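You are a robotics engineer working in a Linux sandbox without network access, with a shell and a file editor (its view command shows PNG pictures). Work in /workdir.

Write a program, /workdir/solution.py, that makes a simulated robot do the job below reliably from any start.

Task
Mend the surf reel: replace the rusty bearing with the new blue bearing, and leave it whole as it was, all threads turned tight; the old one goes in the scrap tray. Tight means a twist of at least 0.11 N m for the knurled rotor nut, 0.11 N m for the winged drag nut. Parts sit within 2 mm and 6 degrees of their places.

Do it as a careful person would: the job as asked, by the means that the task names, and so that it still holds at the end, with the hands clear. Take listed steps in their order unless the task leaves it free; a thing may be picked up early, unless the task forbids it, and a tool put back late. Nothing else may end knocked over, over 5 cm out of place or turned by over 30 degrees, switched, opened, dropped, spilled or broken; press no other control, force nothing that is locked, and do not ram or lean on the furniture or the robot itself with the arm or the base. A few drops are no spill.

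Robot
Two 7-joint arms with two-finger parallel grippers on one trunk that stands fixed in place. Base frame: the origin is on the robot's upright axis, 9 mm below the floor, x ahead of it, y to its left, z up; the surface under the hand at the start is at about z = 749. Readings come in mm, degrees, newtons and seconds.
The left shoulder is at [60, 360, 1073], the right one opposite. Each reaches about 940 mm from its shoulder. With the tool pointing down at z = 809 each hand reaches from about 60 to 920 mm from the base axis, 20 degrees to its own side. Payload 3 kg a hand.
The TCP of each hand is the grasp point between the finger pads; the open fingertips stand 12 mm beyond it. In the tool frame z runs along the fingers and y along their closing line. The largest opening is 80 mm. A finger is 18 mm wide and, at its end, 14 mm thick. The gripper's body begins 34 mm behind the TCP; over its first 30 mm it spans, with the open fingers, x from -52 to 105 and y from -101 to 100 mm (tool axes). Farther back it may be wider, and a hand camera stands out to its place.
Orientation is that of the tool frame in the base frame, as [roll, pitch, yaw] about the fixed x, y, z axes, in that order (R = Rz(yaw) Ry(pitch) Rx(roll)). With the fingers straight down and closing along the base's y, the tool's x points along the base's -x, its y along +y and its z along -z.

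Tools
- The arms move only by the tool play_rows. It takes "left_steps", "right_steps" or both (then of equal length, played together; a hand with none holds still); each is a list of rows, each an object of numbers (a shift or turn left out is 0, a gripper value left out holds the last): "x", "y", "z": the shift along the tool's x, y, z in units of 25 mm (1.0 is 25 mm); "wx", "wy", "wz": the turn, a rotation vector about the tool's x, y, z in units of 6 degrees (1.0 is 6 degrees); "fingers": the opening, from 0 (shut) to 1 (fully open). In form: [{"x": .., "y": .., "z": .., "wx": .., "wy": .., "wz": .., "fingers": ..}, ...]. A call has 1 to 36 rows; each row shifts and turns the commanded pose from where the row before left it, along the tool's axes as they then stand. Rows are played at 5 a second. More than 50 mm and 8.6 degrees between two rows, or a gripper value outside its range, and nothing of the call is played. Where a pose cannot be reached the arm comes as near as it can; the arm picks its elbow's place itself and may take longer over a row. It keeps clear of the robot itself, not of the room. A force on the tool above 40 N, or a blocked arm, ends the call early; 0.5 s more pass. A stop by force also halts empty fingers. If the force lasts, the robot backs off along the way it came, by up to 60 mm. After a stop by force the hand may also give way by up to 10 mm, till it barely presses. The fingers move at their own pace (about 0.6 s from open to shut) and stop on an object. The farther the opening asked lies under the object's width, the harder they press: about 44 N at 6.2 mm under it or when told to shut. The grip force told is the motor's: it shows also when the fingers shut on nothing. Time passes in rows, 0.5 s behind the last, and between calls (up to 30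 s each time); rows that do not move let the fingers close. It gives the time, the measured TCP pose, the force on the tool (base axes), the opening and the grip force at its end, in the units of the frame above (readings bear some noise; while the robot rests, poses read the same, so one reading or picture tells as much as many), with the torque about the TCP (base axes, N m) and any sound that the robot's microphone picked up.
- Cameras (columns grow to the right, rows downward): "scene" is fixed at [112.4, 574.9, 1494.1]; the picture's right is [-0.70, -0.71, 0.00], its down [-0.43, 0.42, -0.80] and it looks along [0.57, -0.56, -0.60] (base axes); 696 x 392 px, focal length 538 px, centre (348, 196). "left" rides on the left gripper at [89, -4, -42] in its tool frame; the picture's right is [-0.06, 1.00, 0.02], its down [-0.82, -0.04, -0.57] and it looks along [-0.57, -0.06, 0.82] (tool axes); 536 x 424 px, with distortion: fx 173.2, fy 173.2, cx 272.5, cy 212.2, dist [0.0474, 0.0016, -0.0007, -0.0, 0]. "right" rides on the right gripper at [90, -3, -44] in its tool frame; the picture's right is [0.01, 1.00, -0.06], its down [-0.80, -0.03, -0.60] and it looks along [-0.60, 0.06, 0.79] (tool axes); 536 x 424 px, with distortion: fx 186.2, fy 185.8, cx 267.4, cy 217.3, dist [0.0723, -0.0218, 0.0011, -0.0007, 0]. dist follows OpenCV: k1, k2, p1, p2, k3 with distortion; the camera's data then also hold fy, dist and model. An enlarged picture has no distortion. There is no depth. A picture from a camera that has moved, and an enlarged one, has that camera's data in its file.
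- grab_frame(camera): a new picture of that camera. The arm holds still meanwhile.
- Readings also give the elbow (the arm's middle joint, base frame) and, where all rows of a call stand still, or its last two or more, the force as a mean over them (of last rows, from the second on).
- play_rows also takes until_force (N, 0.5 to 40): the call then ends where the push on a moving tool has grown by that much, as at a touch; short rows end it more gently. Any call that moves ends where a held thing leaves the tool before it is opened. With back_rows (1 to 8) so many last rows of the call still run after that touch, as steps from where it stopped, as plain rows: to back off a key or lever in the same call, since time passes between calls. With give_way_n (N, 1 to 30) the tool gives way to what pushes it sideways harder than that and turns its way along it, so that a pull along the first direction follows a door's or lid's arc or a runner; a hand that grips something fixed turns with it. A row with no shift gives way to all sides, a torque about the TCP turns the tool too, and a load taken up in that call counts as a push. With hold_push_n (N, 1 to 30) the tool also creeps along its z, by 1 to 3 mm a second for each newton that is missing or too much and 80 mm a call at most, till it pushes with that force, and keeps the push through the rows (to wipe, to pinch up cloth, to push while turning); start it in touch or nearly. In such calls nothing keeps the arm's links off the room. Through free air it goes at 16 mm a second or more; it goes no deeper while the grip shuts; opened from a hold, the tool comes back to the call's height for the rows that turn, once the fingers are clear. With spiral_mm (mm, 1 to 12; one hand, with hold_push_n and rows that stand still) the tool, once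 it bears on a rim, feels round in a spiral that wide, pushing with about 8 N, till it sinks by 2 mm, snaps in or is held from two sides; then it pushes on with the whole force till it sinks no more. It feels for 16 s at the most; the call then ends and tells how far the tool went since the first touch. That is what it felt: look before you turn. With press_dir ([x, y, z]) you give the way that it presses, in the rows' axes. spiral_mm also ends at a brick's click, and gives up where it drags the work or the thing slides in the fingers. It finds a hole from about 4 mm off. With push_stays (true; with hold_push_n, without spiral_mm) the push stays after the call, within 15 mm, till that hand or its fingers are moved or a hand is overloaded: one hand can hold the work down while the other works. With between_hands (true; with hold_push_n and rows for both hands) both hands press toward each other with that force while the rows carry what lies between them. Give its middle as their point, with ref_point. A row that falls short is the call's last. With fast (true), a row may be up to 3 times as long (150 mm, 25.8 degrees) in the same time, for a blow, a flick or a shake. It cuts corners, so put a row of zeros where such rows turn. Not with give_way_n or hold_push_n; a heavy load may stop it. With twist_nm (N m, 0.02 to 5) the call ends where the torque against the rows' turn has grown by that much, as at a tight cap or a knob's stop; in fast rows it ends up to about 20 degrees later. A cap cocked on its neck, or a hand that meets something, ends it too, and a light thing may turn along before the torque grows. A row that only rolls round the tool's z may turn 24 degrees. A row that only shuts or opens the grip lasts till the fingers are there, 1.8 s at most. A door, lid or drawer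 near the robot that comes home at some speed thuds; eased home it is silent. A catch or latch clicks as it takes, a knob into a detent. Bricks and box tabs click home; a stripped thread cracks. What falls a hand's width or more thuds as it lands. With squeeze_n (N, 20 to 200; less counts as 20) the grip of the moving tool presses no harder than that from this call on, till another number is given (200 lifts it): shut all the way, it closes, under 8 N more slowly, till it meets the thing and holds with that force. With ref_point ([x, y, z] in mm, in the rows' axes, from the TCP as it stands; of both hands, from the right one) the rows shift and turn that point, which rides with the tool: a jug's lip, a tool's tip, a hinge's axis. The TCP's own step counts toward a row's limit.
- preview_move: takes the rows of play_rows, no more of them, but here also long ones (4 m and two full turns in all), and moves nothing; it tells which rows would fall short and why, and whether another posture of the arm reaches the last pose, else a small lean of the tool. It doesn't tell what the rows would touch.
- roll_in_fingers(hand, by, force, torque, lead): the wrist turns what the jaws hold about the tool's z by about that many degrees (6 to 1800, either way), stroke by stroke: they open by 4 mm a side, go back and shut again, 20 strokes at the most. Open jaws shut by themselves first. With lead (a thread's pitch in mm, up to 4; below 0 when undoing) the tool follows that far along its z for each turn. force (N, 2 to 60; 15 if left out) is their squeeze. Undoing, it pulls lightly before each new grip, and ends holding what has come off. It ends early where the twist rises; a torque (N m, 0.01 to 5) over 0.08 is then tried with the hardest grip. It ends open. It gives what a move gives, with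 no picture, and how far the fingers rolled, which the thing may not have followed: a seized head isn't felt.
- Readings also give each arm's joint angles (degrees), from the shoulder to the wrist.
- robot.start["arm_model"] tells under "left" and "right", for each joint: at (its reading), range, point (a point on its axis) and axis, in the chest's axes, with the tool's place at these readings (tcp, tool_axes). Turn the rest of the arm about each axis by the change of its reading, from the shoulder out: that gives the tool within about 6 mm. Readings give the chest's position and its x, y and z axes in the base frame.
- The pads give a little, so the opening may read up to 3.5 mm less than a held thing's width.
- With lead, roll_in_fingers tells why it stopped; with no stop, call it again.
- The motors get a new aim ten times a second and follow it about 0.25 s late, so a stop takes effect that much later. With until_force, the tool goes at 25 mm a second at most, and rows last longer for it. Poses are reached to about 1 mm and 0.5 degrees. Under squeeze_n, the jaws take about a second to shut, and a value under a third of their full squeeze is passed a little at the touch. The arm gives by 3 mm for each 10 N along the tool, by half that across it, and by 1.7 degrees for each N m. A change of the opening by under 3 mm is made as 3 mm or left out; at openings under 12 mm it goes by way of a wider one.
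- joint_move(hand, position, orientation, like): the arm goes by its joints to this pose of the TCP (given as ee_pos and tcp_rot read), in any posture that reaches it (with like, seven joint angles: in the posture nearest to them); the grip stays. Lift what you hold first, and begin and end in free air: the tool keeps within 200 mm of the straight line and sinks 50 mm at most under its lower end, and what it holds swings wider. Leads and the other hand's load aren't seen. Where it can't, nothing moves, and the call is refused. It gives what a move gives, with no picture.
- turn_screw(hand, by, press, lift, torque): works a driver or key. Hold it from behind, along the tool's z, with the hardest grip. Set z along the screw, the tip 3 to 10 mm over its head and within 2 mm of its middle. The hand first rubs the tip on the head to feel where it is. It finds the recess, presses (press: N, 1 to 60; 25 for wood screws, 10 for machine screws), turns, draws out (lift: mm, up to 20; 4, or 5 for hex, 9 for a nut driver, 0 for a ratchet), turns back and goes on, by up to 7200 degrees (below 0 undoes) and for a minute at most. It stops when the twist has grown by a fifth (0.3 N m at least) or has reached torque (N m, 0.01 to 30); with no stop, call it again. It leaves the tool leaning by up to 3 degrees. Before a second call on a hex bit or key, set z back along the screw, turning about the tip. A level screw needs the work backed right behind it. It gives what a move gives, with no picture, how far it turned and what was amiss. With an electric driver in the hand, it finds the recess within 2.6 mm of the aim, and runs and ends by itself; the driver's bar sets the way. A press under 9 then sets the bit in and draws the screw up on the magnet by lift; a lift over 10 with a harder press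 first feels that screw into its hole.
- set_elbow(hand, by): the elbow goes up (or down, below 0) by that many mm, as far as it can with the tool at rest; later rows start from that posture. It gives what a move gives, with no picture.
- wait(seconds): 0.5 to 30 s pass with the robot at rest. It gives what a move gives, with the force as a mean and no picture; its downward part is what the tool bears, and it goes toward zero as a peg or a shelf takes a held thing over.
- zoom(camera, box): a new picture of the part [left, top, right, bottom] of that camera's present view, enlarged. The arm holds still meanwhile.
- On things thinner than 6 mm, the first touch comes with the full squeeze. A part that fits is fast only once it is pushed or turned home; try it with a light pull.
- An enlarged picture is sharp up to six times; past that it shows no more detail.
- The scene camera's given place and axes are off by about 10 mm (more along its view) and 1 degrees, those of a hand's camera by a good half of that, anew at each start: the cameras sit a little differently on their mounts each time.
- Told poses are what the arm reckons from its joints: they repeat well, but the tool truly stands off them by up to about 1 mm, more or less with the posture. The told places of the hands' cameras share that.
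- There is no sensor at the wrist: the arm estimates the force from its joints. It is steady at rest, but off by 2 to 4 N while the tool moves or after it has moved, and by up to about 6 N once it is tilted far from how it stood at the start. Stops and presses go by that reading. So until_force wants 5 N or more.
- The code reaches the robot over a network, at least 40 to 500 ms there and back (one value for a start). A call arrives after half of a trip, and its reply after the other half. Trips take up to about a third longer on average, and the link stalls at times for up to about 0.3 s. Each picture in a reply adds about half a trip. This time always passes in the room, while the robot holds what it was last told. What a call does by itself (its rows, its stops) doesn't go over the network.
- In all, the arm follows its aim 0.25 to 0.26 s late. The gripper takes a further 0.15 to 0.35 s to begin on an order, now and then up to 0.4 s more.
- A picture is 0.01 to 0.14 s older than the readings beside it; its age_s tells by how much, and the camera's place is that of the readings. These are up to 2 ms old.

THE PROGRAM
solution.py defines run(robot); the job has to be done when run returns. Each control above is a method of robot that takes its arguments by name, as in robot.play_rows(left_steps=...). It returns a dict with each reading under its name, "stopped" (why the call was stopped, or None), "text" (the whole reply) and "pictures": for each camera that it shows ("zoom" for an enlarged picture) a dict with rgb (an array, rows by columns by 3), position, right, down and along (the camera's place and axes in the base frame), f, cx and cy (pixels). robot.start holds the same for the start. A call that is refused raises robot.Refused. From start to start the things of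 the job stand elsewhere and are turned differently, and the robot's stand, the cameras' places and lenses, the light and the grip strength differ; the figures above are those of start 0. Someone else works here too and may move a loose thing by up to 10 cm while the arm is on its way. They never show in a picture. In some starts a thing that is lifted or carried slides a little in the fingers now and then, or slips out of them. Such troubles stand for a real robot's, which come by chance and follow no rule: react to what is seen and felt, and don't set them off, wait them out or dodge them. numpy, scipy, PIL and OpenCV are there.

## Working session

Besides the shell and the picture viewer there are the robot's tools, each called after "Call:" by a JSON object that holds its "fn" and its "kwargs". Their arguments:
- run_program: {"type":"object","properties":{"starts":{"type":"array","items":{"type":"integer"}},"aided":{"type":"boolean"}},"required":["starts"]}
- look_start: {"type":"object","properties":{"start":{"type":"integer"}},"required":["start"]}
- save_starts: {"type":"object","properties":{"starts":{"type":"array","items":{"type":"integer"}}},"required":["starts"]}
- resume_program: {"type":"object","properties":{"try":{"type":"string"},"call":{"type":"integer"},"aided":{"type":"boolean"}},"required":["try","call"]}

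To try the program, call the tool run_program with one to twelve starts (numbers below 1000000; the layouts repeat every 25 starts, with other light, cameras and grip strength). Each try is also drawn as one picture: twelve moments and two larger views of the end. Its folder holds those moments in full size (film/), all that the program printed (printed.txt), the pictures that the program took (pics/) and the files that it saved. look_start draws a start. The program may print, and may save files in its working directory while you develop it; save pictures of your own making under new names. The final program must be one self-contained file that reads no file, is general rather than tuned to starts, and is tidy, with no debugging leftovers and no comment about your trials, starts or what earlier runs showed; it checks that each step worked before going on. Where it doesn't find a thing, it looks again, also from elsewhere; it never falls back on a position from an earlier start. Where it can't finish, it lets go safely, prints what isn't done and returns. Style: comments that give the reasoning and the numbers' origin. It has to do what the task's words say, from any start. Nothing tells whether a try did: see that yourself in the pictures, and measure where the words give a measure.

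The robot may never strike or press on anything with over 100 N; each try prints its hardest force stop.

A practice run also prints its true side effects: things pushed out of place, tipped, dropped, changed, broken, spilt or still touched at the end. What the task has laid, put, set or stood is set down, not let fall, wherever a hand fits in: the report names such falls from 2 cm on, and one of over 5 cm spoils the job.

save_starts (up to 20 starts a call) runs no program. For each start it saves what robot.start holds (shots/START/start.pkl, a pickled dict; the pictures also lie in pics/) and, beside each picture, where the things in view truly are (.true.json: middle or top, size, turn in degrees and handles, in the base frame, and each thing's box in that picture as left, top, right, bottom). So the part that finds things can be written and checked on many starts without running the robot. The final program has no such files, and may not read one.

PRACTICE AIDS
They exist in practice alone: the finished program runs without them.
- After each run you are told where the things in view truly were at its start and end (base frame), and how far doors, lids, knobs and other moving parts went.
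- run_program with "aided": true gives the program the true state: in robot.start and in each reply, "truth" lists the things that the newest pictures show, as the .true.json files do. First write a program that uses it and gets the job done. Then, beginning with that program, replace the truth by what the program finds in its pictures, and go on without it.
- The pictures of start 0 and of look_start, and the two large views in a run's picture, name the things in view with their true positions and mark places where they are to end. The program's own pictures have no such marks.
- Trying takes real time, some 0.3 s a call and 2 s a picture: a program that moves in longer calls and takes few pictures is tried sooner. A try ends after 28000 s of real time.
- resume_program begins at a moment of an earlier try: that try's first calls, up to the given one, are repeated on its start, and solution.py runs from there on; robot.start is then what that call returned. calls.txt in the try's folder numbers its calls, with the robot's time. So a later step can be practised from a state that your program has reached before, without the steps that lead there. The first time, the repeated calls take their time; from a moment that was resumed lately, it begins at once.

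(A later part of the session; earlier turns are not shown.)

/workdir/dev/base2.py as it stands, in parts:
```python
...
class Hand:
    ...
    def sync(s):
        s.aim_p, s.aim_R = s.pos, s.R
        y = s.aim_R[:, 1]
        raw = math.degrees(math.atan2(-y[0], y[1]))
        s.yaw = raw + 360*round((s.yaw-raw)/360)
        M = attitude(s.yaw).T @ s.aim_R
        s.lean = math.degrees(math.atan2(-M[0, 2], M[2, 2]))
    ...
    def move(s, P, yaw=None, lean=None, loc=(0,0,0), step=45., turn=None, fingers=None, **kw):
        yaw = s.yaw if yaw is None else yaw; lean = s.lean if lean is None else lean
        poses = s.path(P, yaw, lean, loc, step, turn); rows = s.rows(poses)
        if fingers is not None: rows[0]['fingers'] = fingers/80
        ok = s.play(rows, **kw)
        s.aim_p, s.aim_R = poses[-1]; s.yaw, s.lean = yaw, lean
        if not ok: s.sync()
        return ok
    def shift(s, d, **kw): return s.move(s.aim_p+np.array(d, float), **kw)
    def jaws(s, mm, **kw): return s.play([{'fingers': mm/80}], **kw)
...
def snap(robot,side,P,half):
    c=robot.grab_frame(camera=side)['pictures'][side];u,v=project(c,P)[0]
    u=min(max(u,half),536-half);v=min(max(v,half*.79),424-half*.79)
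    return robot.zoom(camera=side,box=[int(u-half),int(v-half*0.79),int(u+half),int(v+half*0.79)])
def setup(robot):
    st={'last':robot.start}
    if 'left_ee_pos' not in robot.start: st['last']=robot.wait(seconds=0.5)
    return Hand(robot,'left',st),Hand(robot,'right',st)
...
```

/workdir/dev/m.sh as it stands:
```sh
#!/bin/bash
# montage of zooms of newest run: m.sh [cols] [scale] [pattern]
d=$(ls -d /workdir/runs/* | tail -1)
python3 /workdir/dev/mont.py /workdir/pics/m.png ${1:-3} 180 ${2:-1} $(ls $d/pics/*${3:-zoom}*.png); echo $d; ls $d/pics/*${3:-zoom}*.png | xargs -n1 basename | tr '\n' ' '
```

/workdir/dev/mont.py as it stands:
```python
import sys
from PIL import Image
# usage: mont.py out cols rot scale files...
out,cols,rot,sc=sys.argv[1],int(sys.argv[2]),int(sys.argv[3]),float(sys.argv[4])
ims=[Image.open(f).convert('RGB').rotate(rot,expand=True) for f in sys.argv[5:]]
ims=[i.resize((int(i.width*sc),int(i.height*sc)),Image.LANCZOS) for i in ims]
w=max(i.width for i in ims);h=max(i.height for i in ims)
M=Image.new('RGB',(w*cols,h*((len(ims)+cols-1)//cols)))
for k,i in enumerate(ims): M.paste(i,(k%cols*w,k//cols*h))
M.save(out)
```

View /workdir/pics/m.png

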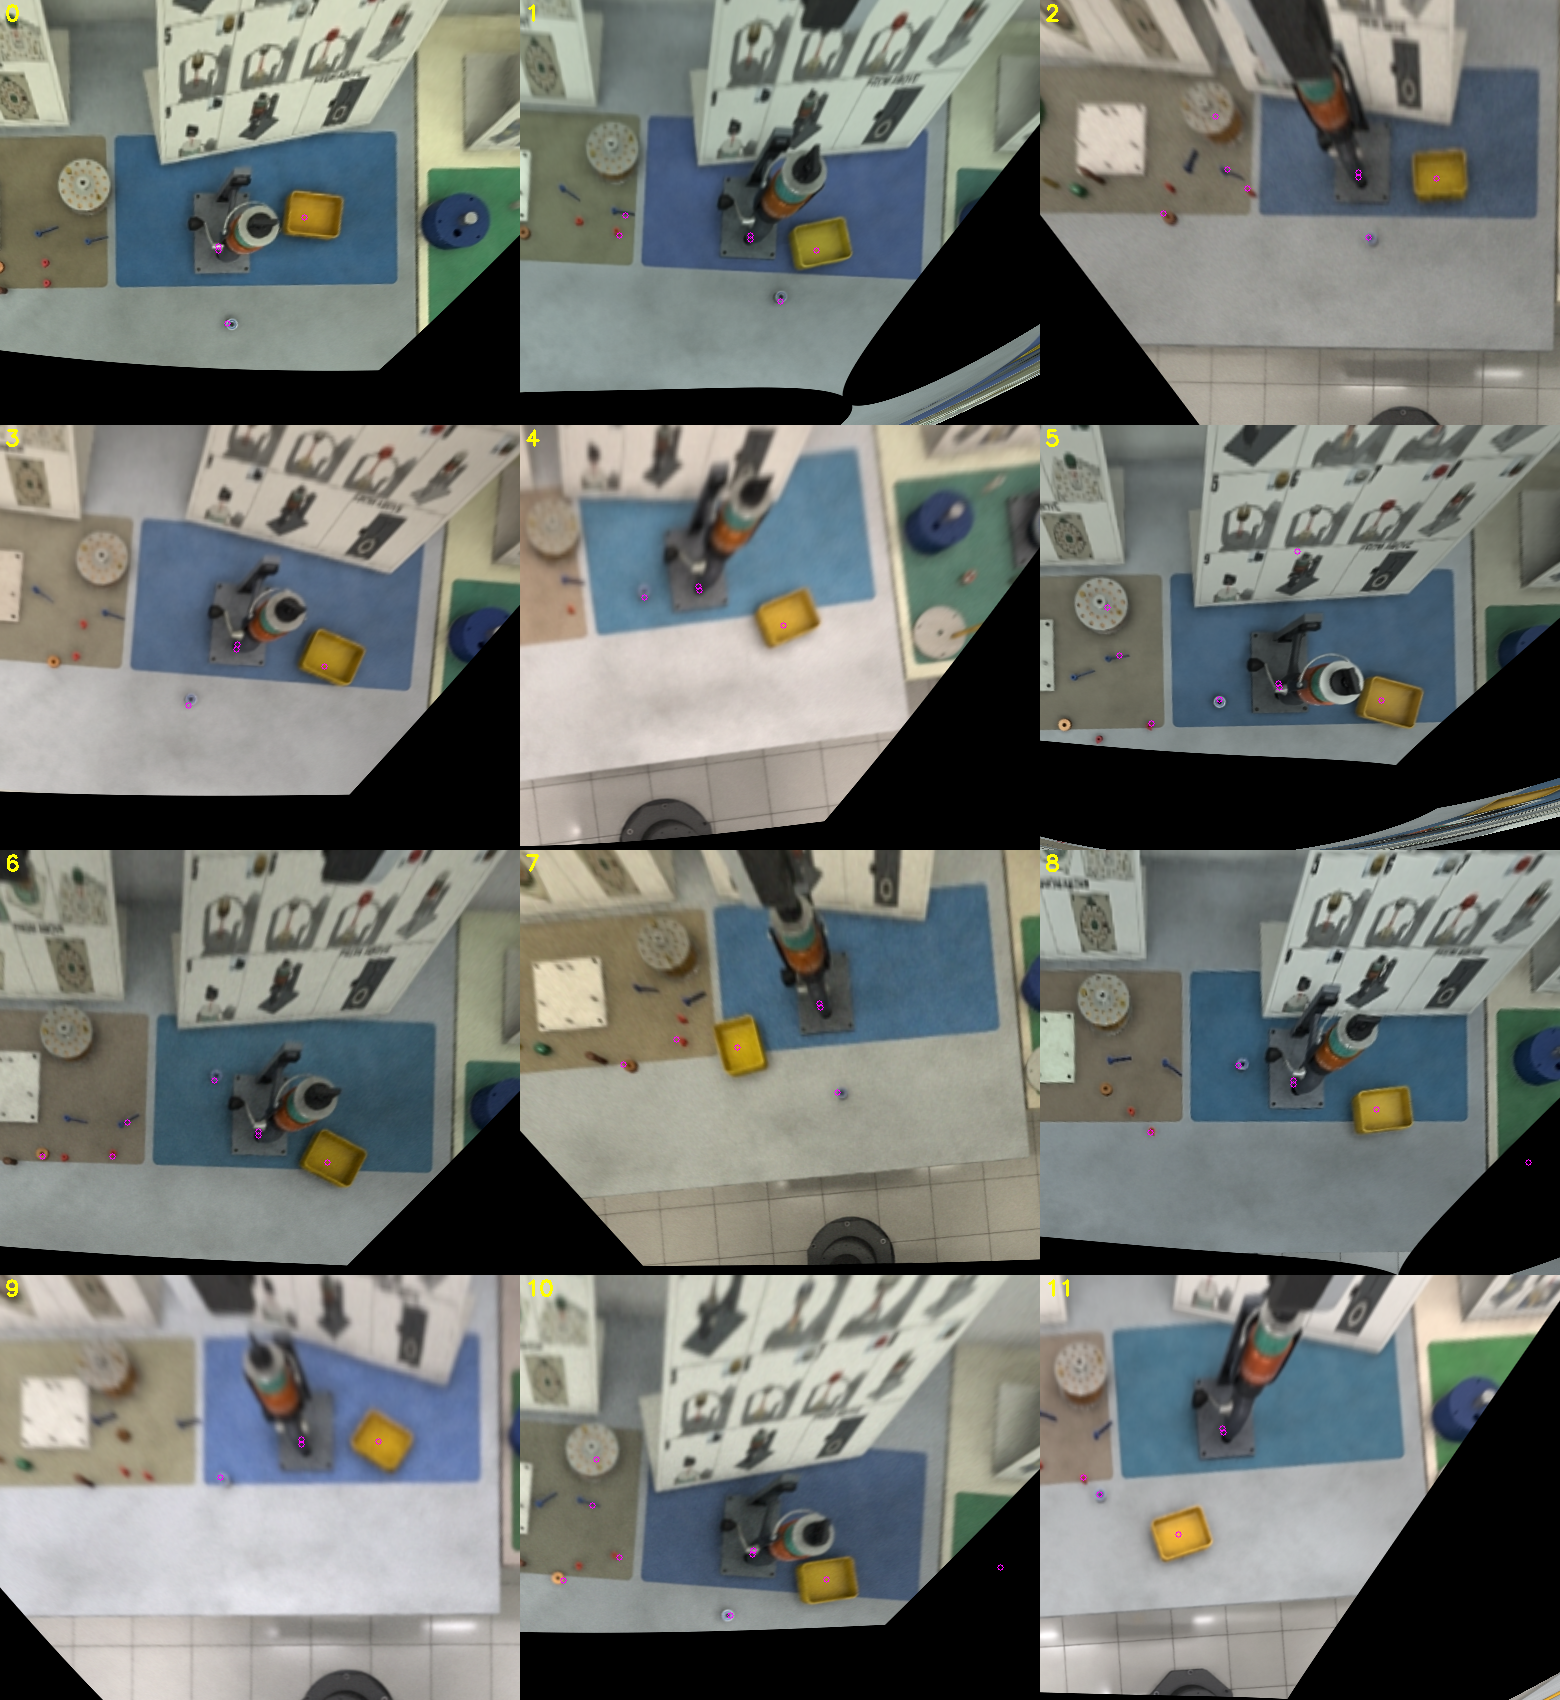

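```bash
cd /workdir && cat > dev/e1.py <<'E'
def run(robot):
    L,Rr=setup(robot);L.yaw=-180;L.sync()
    A=np.array([599.2,84.2,749]);T=749;Z=np.array([0,0,1.])
    L.jaws(44);L.shift([0,0,110]);Rr.move([500,-450,1150],0,0)
    L.move(A+Z*260,-90,0);L.move(A+Z*260,0,0,fingers=60)
    for P,h,half in (([470,-19],6,28),([529,-14],5,28),([529,35],13,28),([599,-15],10,36),([490,200],49,62),([560,200],19,36),([640,204],40,70)):
        P=np.array(P+[T]);L.move(P+Z*220+[89,0,0]);L.move(P+Z*(190+h/2)+[60,0,0]);snap(robot,'left',P+Z*h/2,half*.6)
    L.move(A+Z*330+[100,0,0]);snap(robot,'left',A+Z*50+[40,20,0],75)
    L.move(A+Z*200+[0,200,0],-90,10);snap(robot,'left',A+Z*70+[40,0,0],75)
E
cat dev/base2.py dev/e1.py > solution.py
```

```text
(no output)
```

Call:
{"fn": "resume_program", "kwargs": {"try": "021_start0", "call": 308}}

```text
start 0: the program ran to its end; ended at 489 s after 39 calls; force stops 2, the hardest at 57 N; side effects: none; picture: runs/045_start0/film.png
truly, at the start (base frame, mm): blue bearing middle [453.0, 65.0, 754.0], turned -21.0 degrees; surf reel rotor middle [607.0, 84.0, 861.0], turned -89.0 degrees; surf reel spool middle [599.0, 84.0, 881.0], turned -89.0 degrees; winged drag nut middle [599.0, 84.0, 915.0], turned -89.0 degrees; scrap tray top [666.0, -88.0, 753.0], turned -97.0 degrees
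truly, at the end (base frame, mm): blue bearing middle [453.0, 65.0, 754.0], turned -21.0 degrees; bearing retainer middle [599.0, -15.0, 754.0], turned -89.0 degrees; surf reel rotor middle [648.0, 203.0, 777.0], turned -90.0 degrees; clicker gear middle [470.0, -19.0, 752.0], turned -89.0 degrees; red spool shim middle [529.0, -14.0, 751.0], turned -90.0 degrees; surf reel spool middle [490.0, 200.0, 773.0], turned -89.0 degrees; knurled rotor nut middle [529.0, 35.0, 755.0], turned -89.0 degrees; winged drag nut middle [560.0, 200.0, 758.0], turned 0.0 degrees; rusty bearing middle [599.0, 84.0, 842.0], turned -89.0 degrees; scrap tray top [666.0, -88.0, 753.0], turned -97.0 degrees; pawl spring middle [619.0, 333.0, 753.0], turned -167.0 degrees; fly reel spool middle [717.0, 354.0, 769.0], turned -131.0 degrees; pawl spring middle [636.0, 432.0, 753.0], turned -160.0 degrees; pinion gear middle [479.0, -505.0, 756.0], turned -137.0 degrees; gear bridge middle [445.0, -410.0, 786.0], turned -110.0 degrees; brass drive gear middle [428.0, -517.0, 754.0], turned -64.0 degrees
```

```bash
cd /workdir && dev/m.sh 3
```

```text
/workdir/runs/045_start0
357_zoom.png 362_zoom.png 366_zoom.png 370_zoom.png 374_zoom.png 378_zoom.png 382_zoom.png 385_zoom.png 388_zoom.png 
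```

View /workdir/pics/m.png

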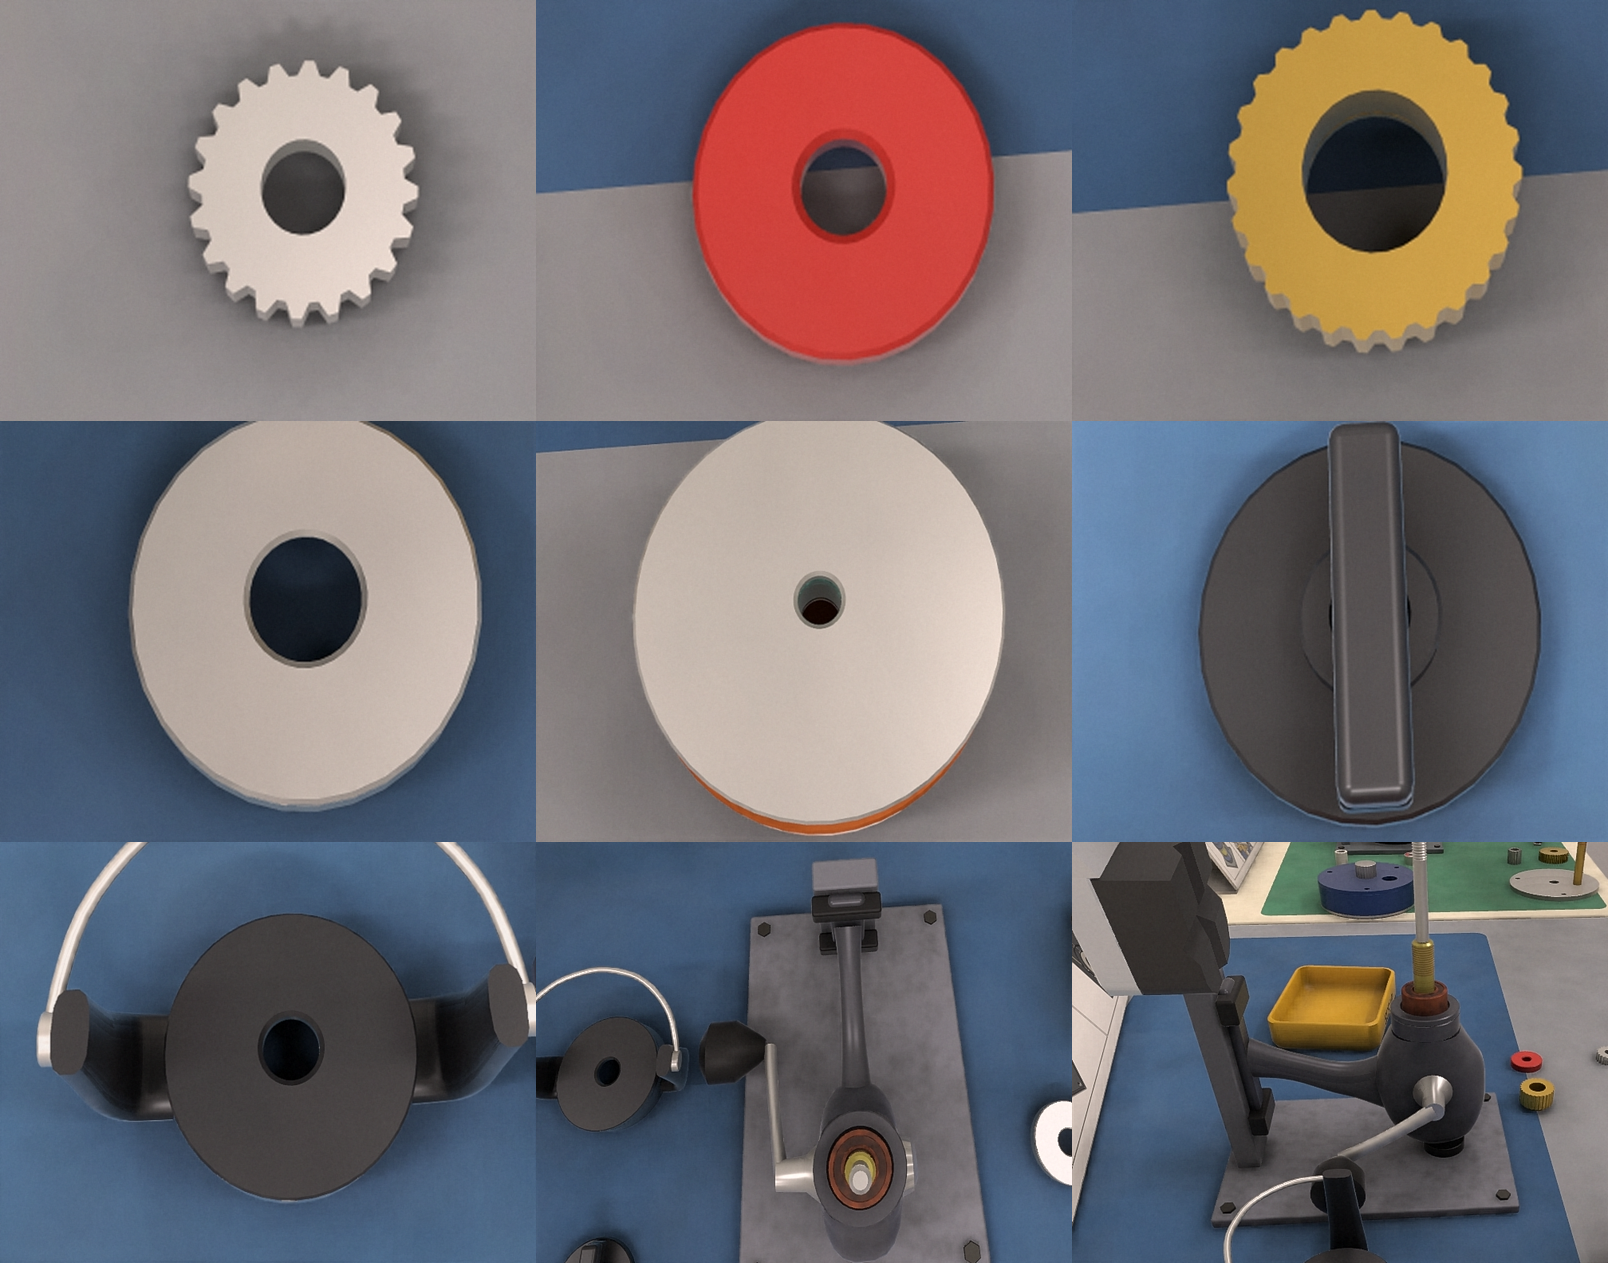

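Call:
{"fn": "save_starts", "kwargs": {"starts": [25,26,27,28,29,30,31,32,33,34,35,36,50,51,52,53,54,55,56,57]}}

```text
shots/25: start.pkl, pics/000_scene.true.json, pics/000_right.true.json, pics/000_left.true.json
shots/26: start.pkl, pics/000_scene.true.json, pics/000_right.true.json, pics/000_left.true.json
shots/27: start.pkl, pics/000_scene.true.json, pics/000_right.true.json, pics/000_left.true.json
shots/28: start.pkl, pics/000_scene.true.json, pics/000_right.true.json, pics/000_left.true.json
shots/29: start.pkl, pics/000_scene.true.json, pics/000_right.true.json, pics/000_left.true.json
shots/30: start.pkl, pics/000_scene.true.json, pics/000_right.true.json, pics/000_left.true.json
shots/31: start.pkl, pics/000_scene.true.json, pics/000_right.true.json, pics/000_left.true.json
shots/32: start.pkl, pics/000_scene.true.json, pics/000_right.true.json, pics/000_left.true.json
shots/33: start.pkl, pics/000_scene.true.json, pics/000_right.true.json, pics/000_left.true.json
shots/34: start.pkl, pics/000_scene.true.json, pics/000_right.true.json, pics/000_left.true.json
shots/35: start.pkl, pics/000_scene.true.json, pics/000_right.true.json, pics/000_left.true.json
shots/36: start.pkl, pics/000_scene.true.json, pics/000_right.true.json, pics/000_left.true.json
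shots/50: start.pkl, pics/000_scene.true.json, pics/000_right.true.json, pics/000_left.true.json
shots/51: start.pkl, pics/000_scene.true.json, pics/000_right.true.json, pics/000_left.true.json
shots/52: start.pkl, pics/000_scene.true.json, pics/000_right.true.json, pics/000_left.true.json
shots/53: start.pkl, pics/000_scene.true.json, pics/000_right.true.json, pics/000_left.true.json
shots/54: start.pkl, pics/000_scene.true.json, pics/000_right.true.json, pics/000_left.true.json
shots/55: start.pkl, pics/000_scene.true.json, pics/000_right.true.json, pics/000_left.true.json
shots/56: start.pkl, pics/000_scene.true.json, pics/000_right.true.json, pics/000_left.true.json
shots/57: start.pkl, pics/000_scene.true.json, pics/000_right.true.json, pics/000_left.true.json
```

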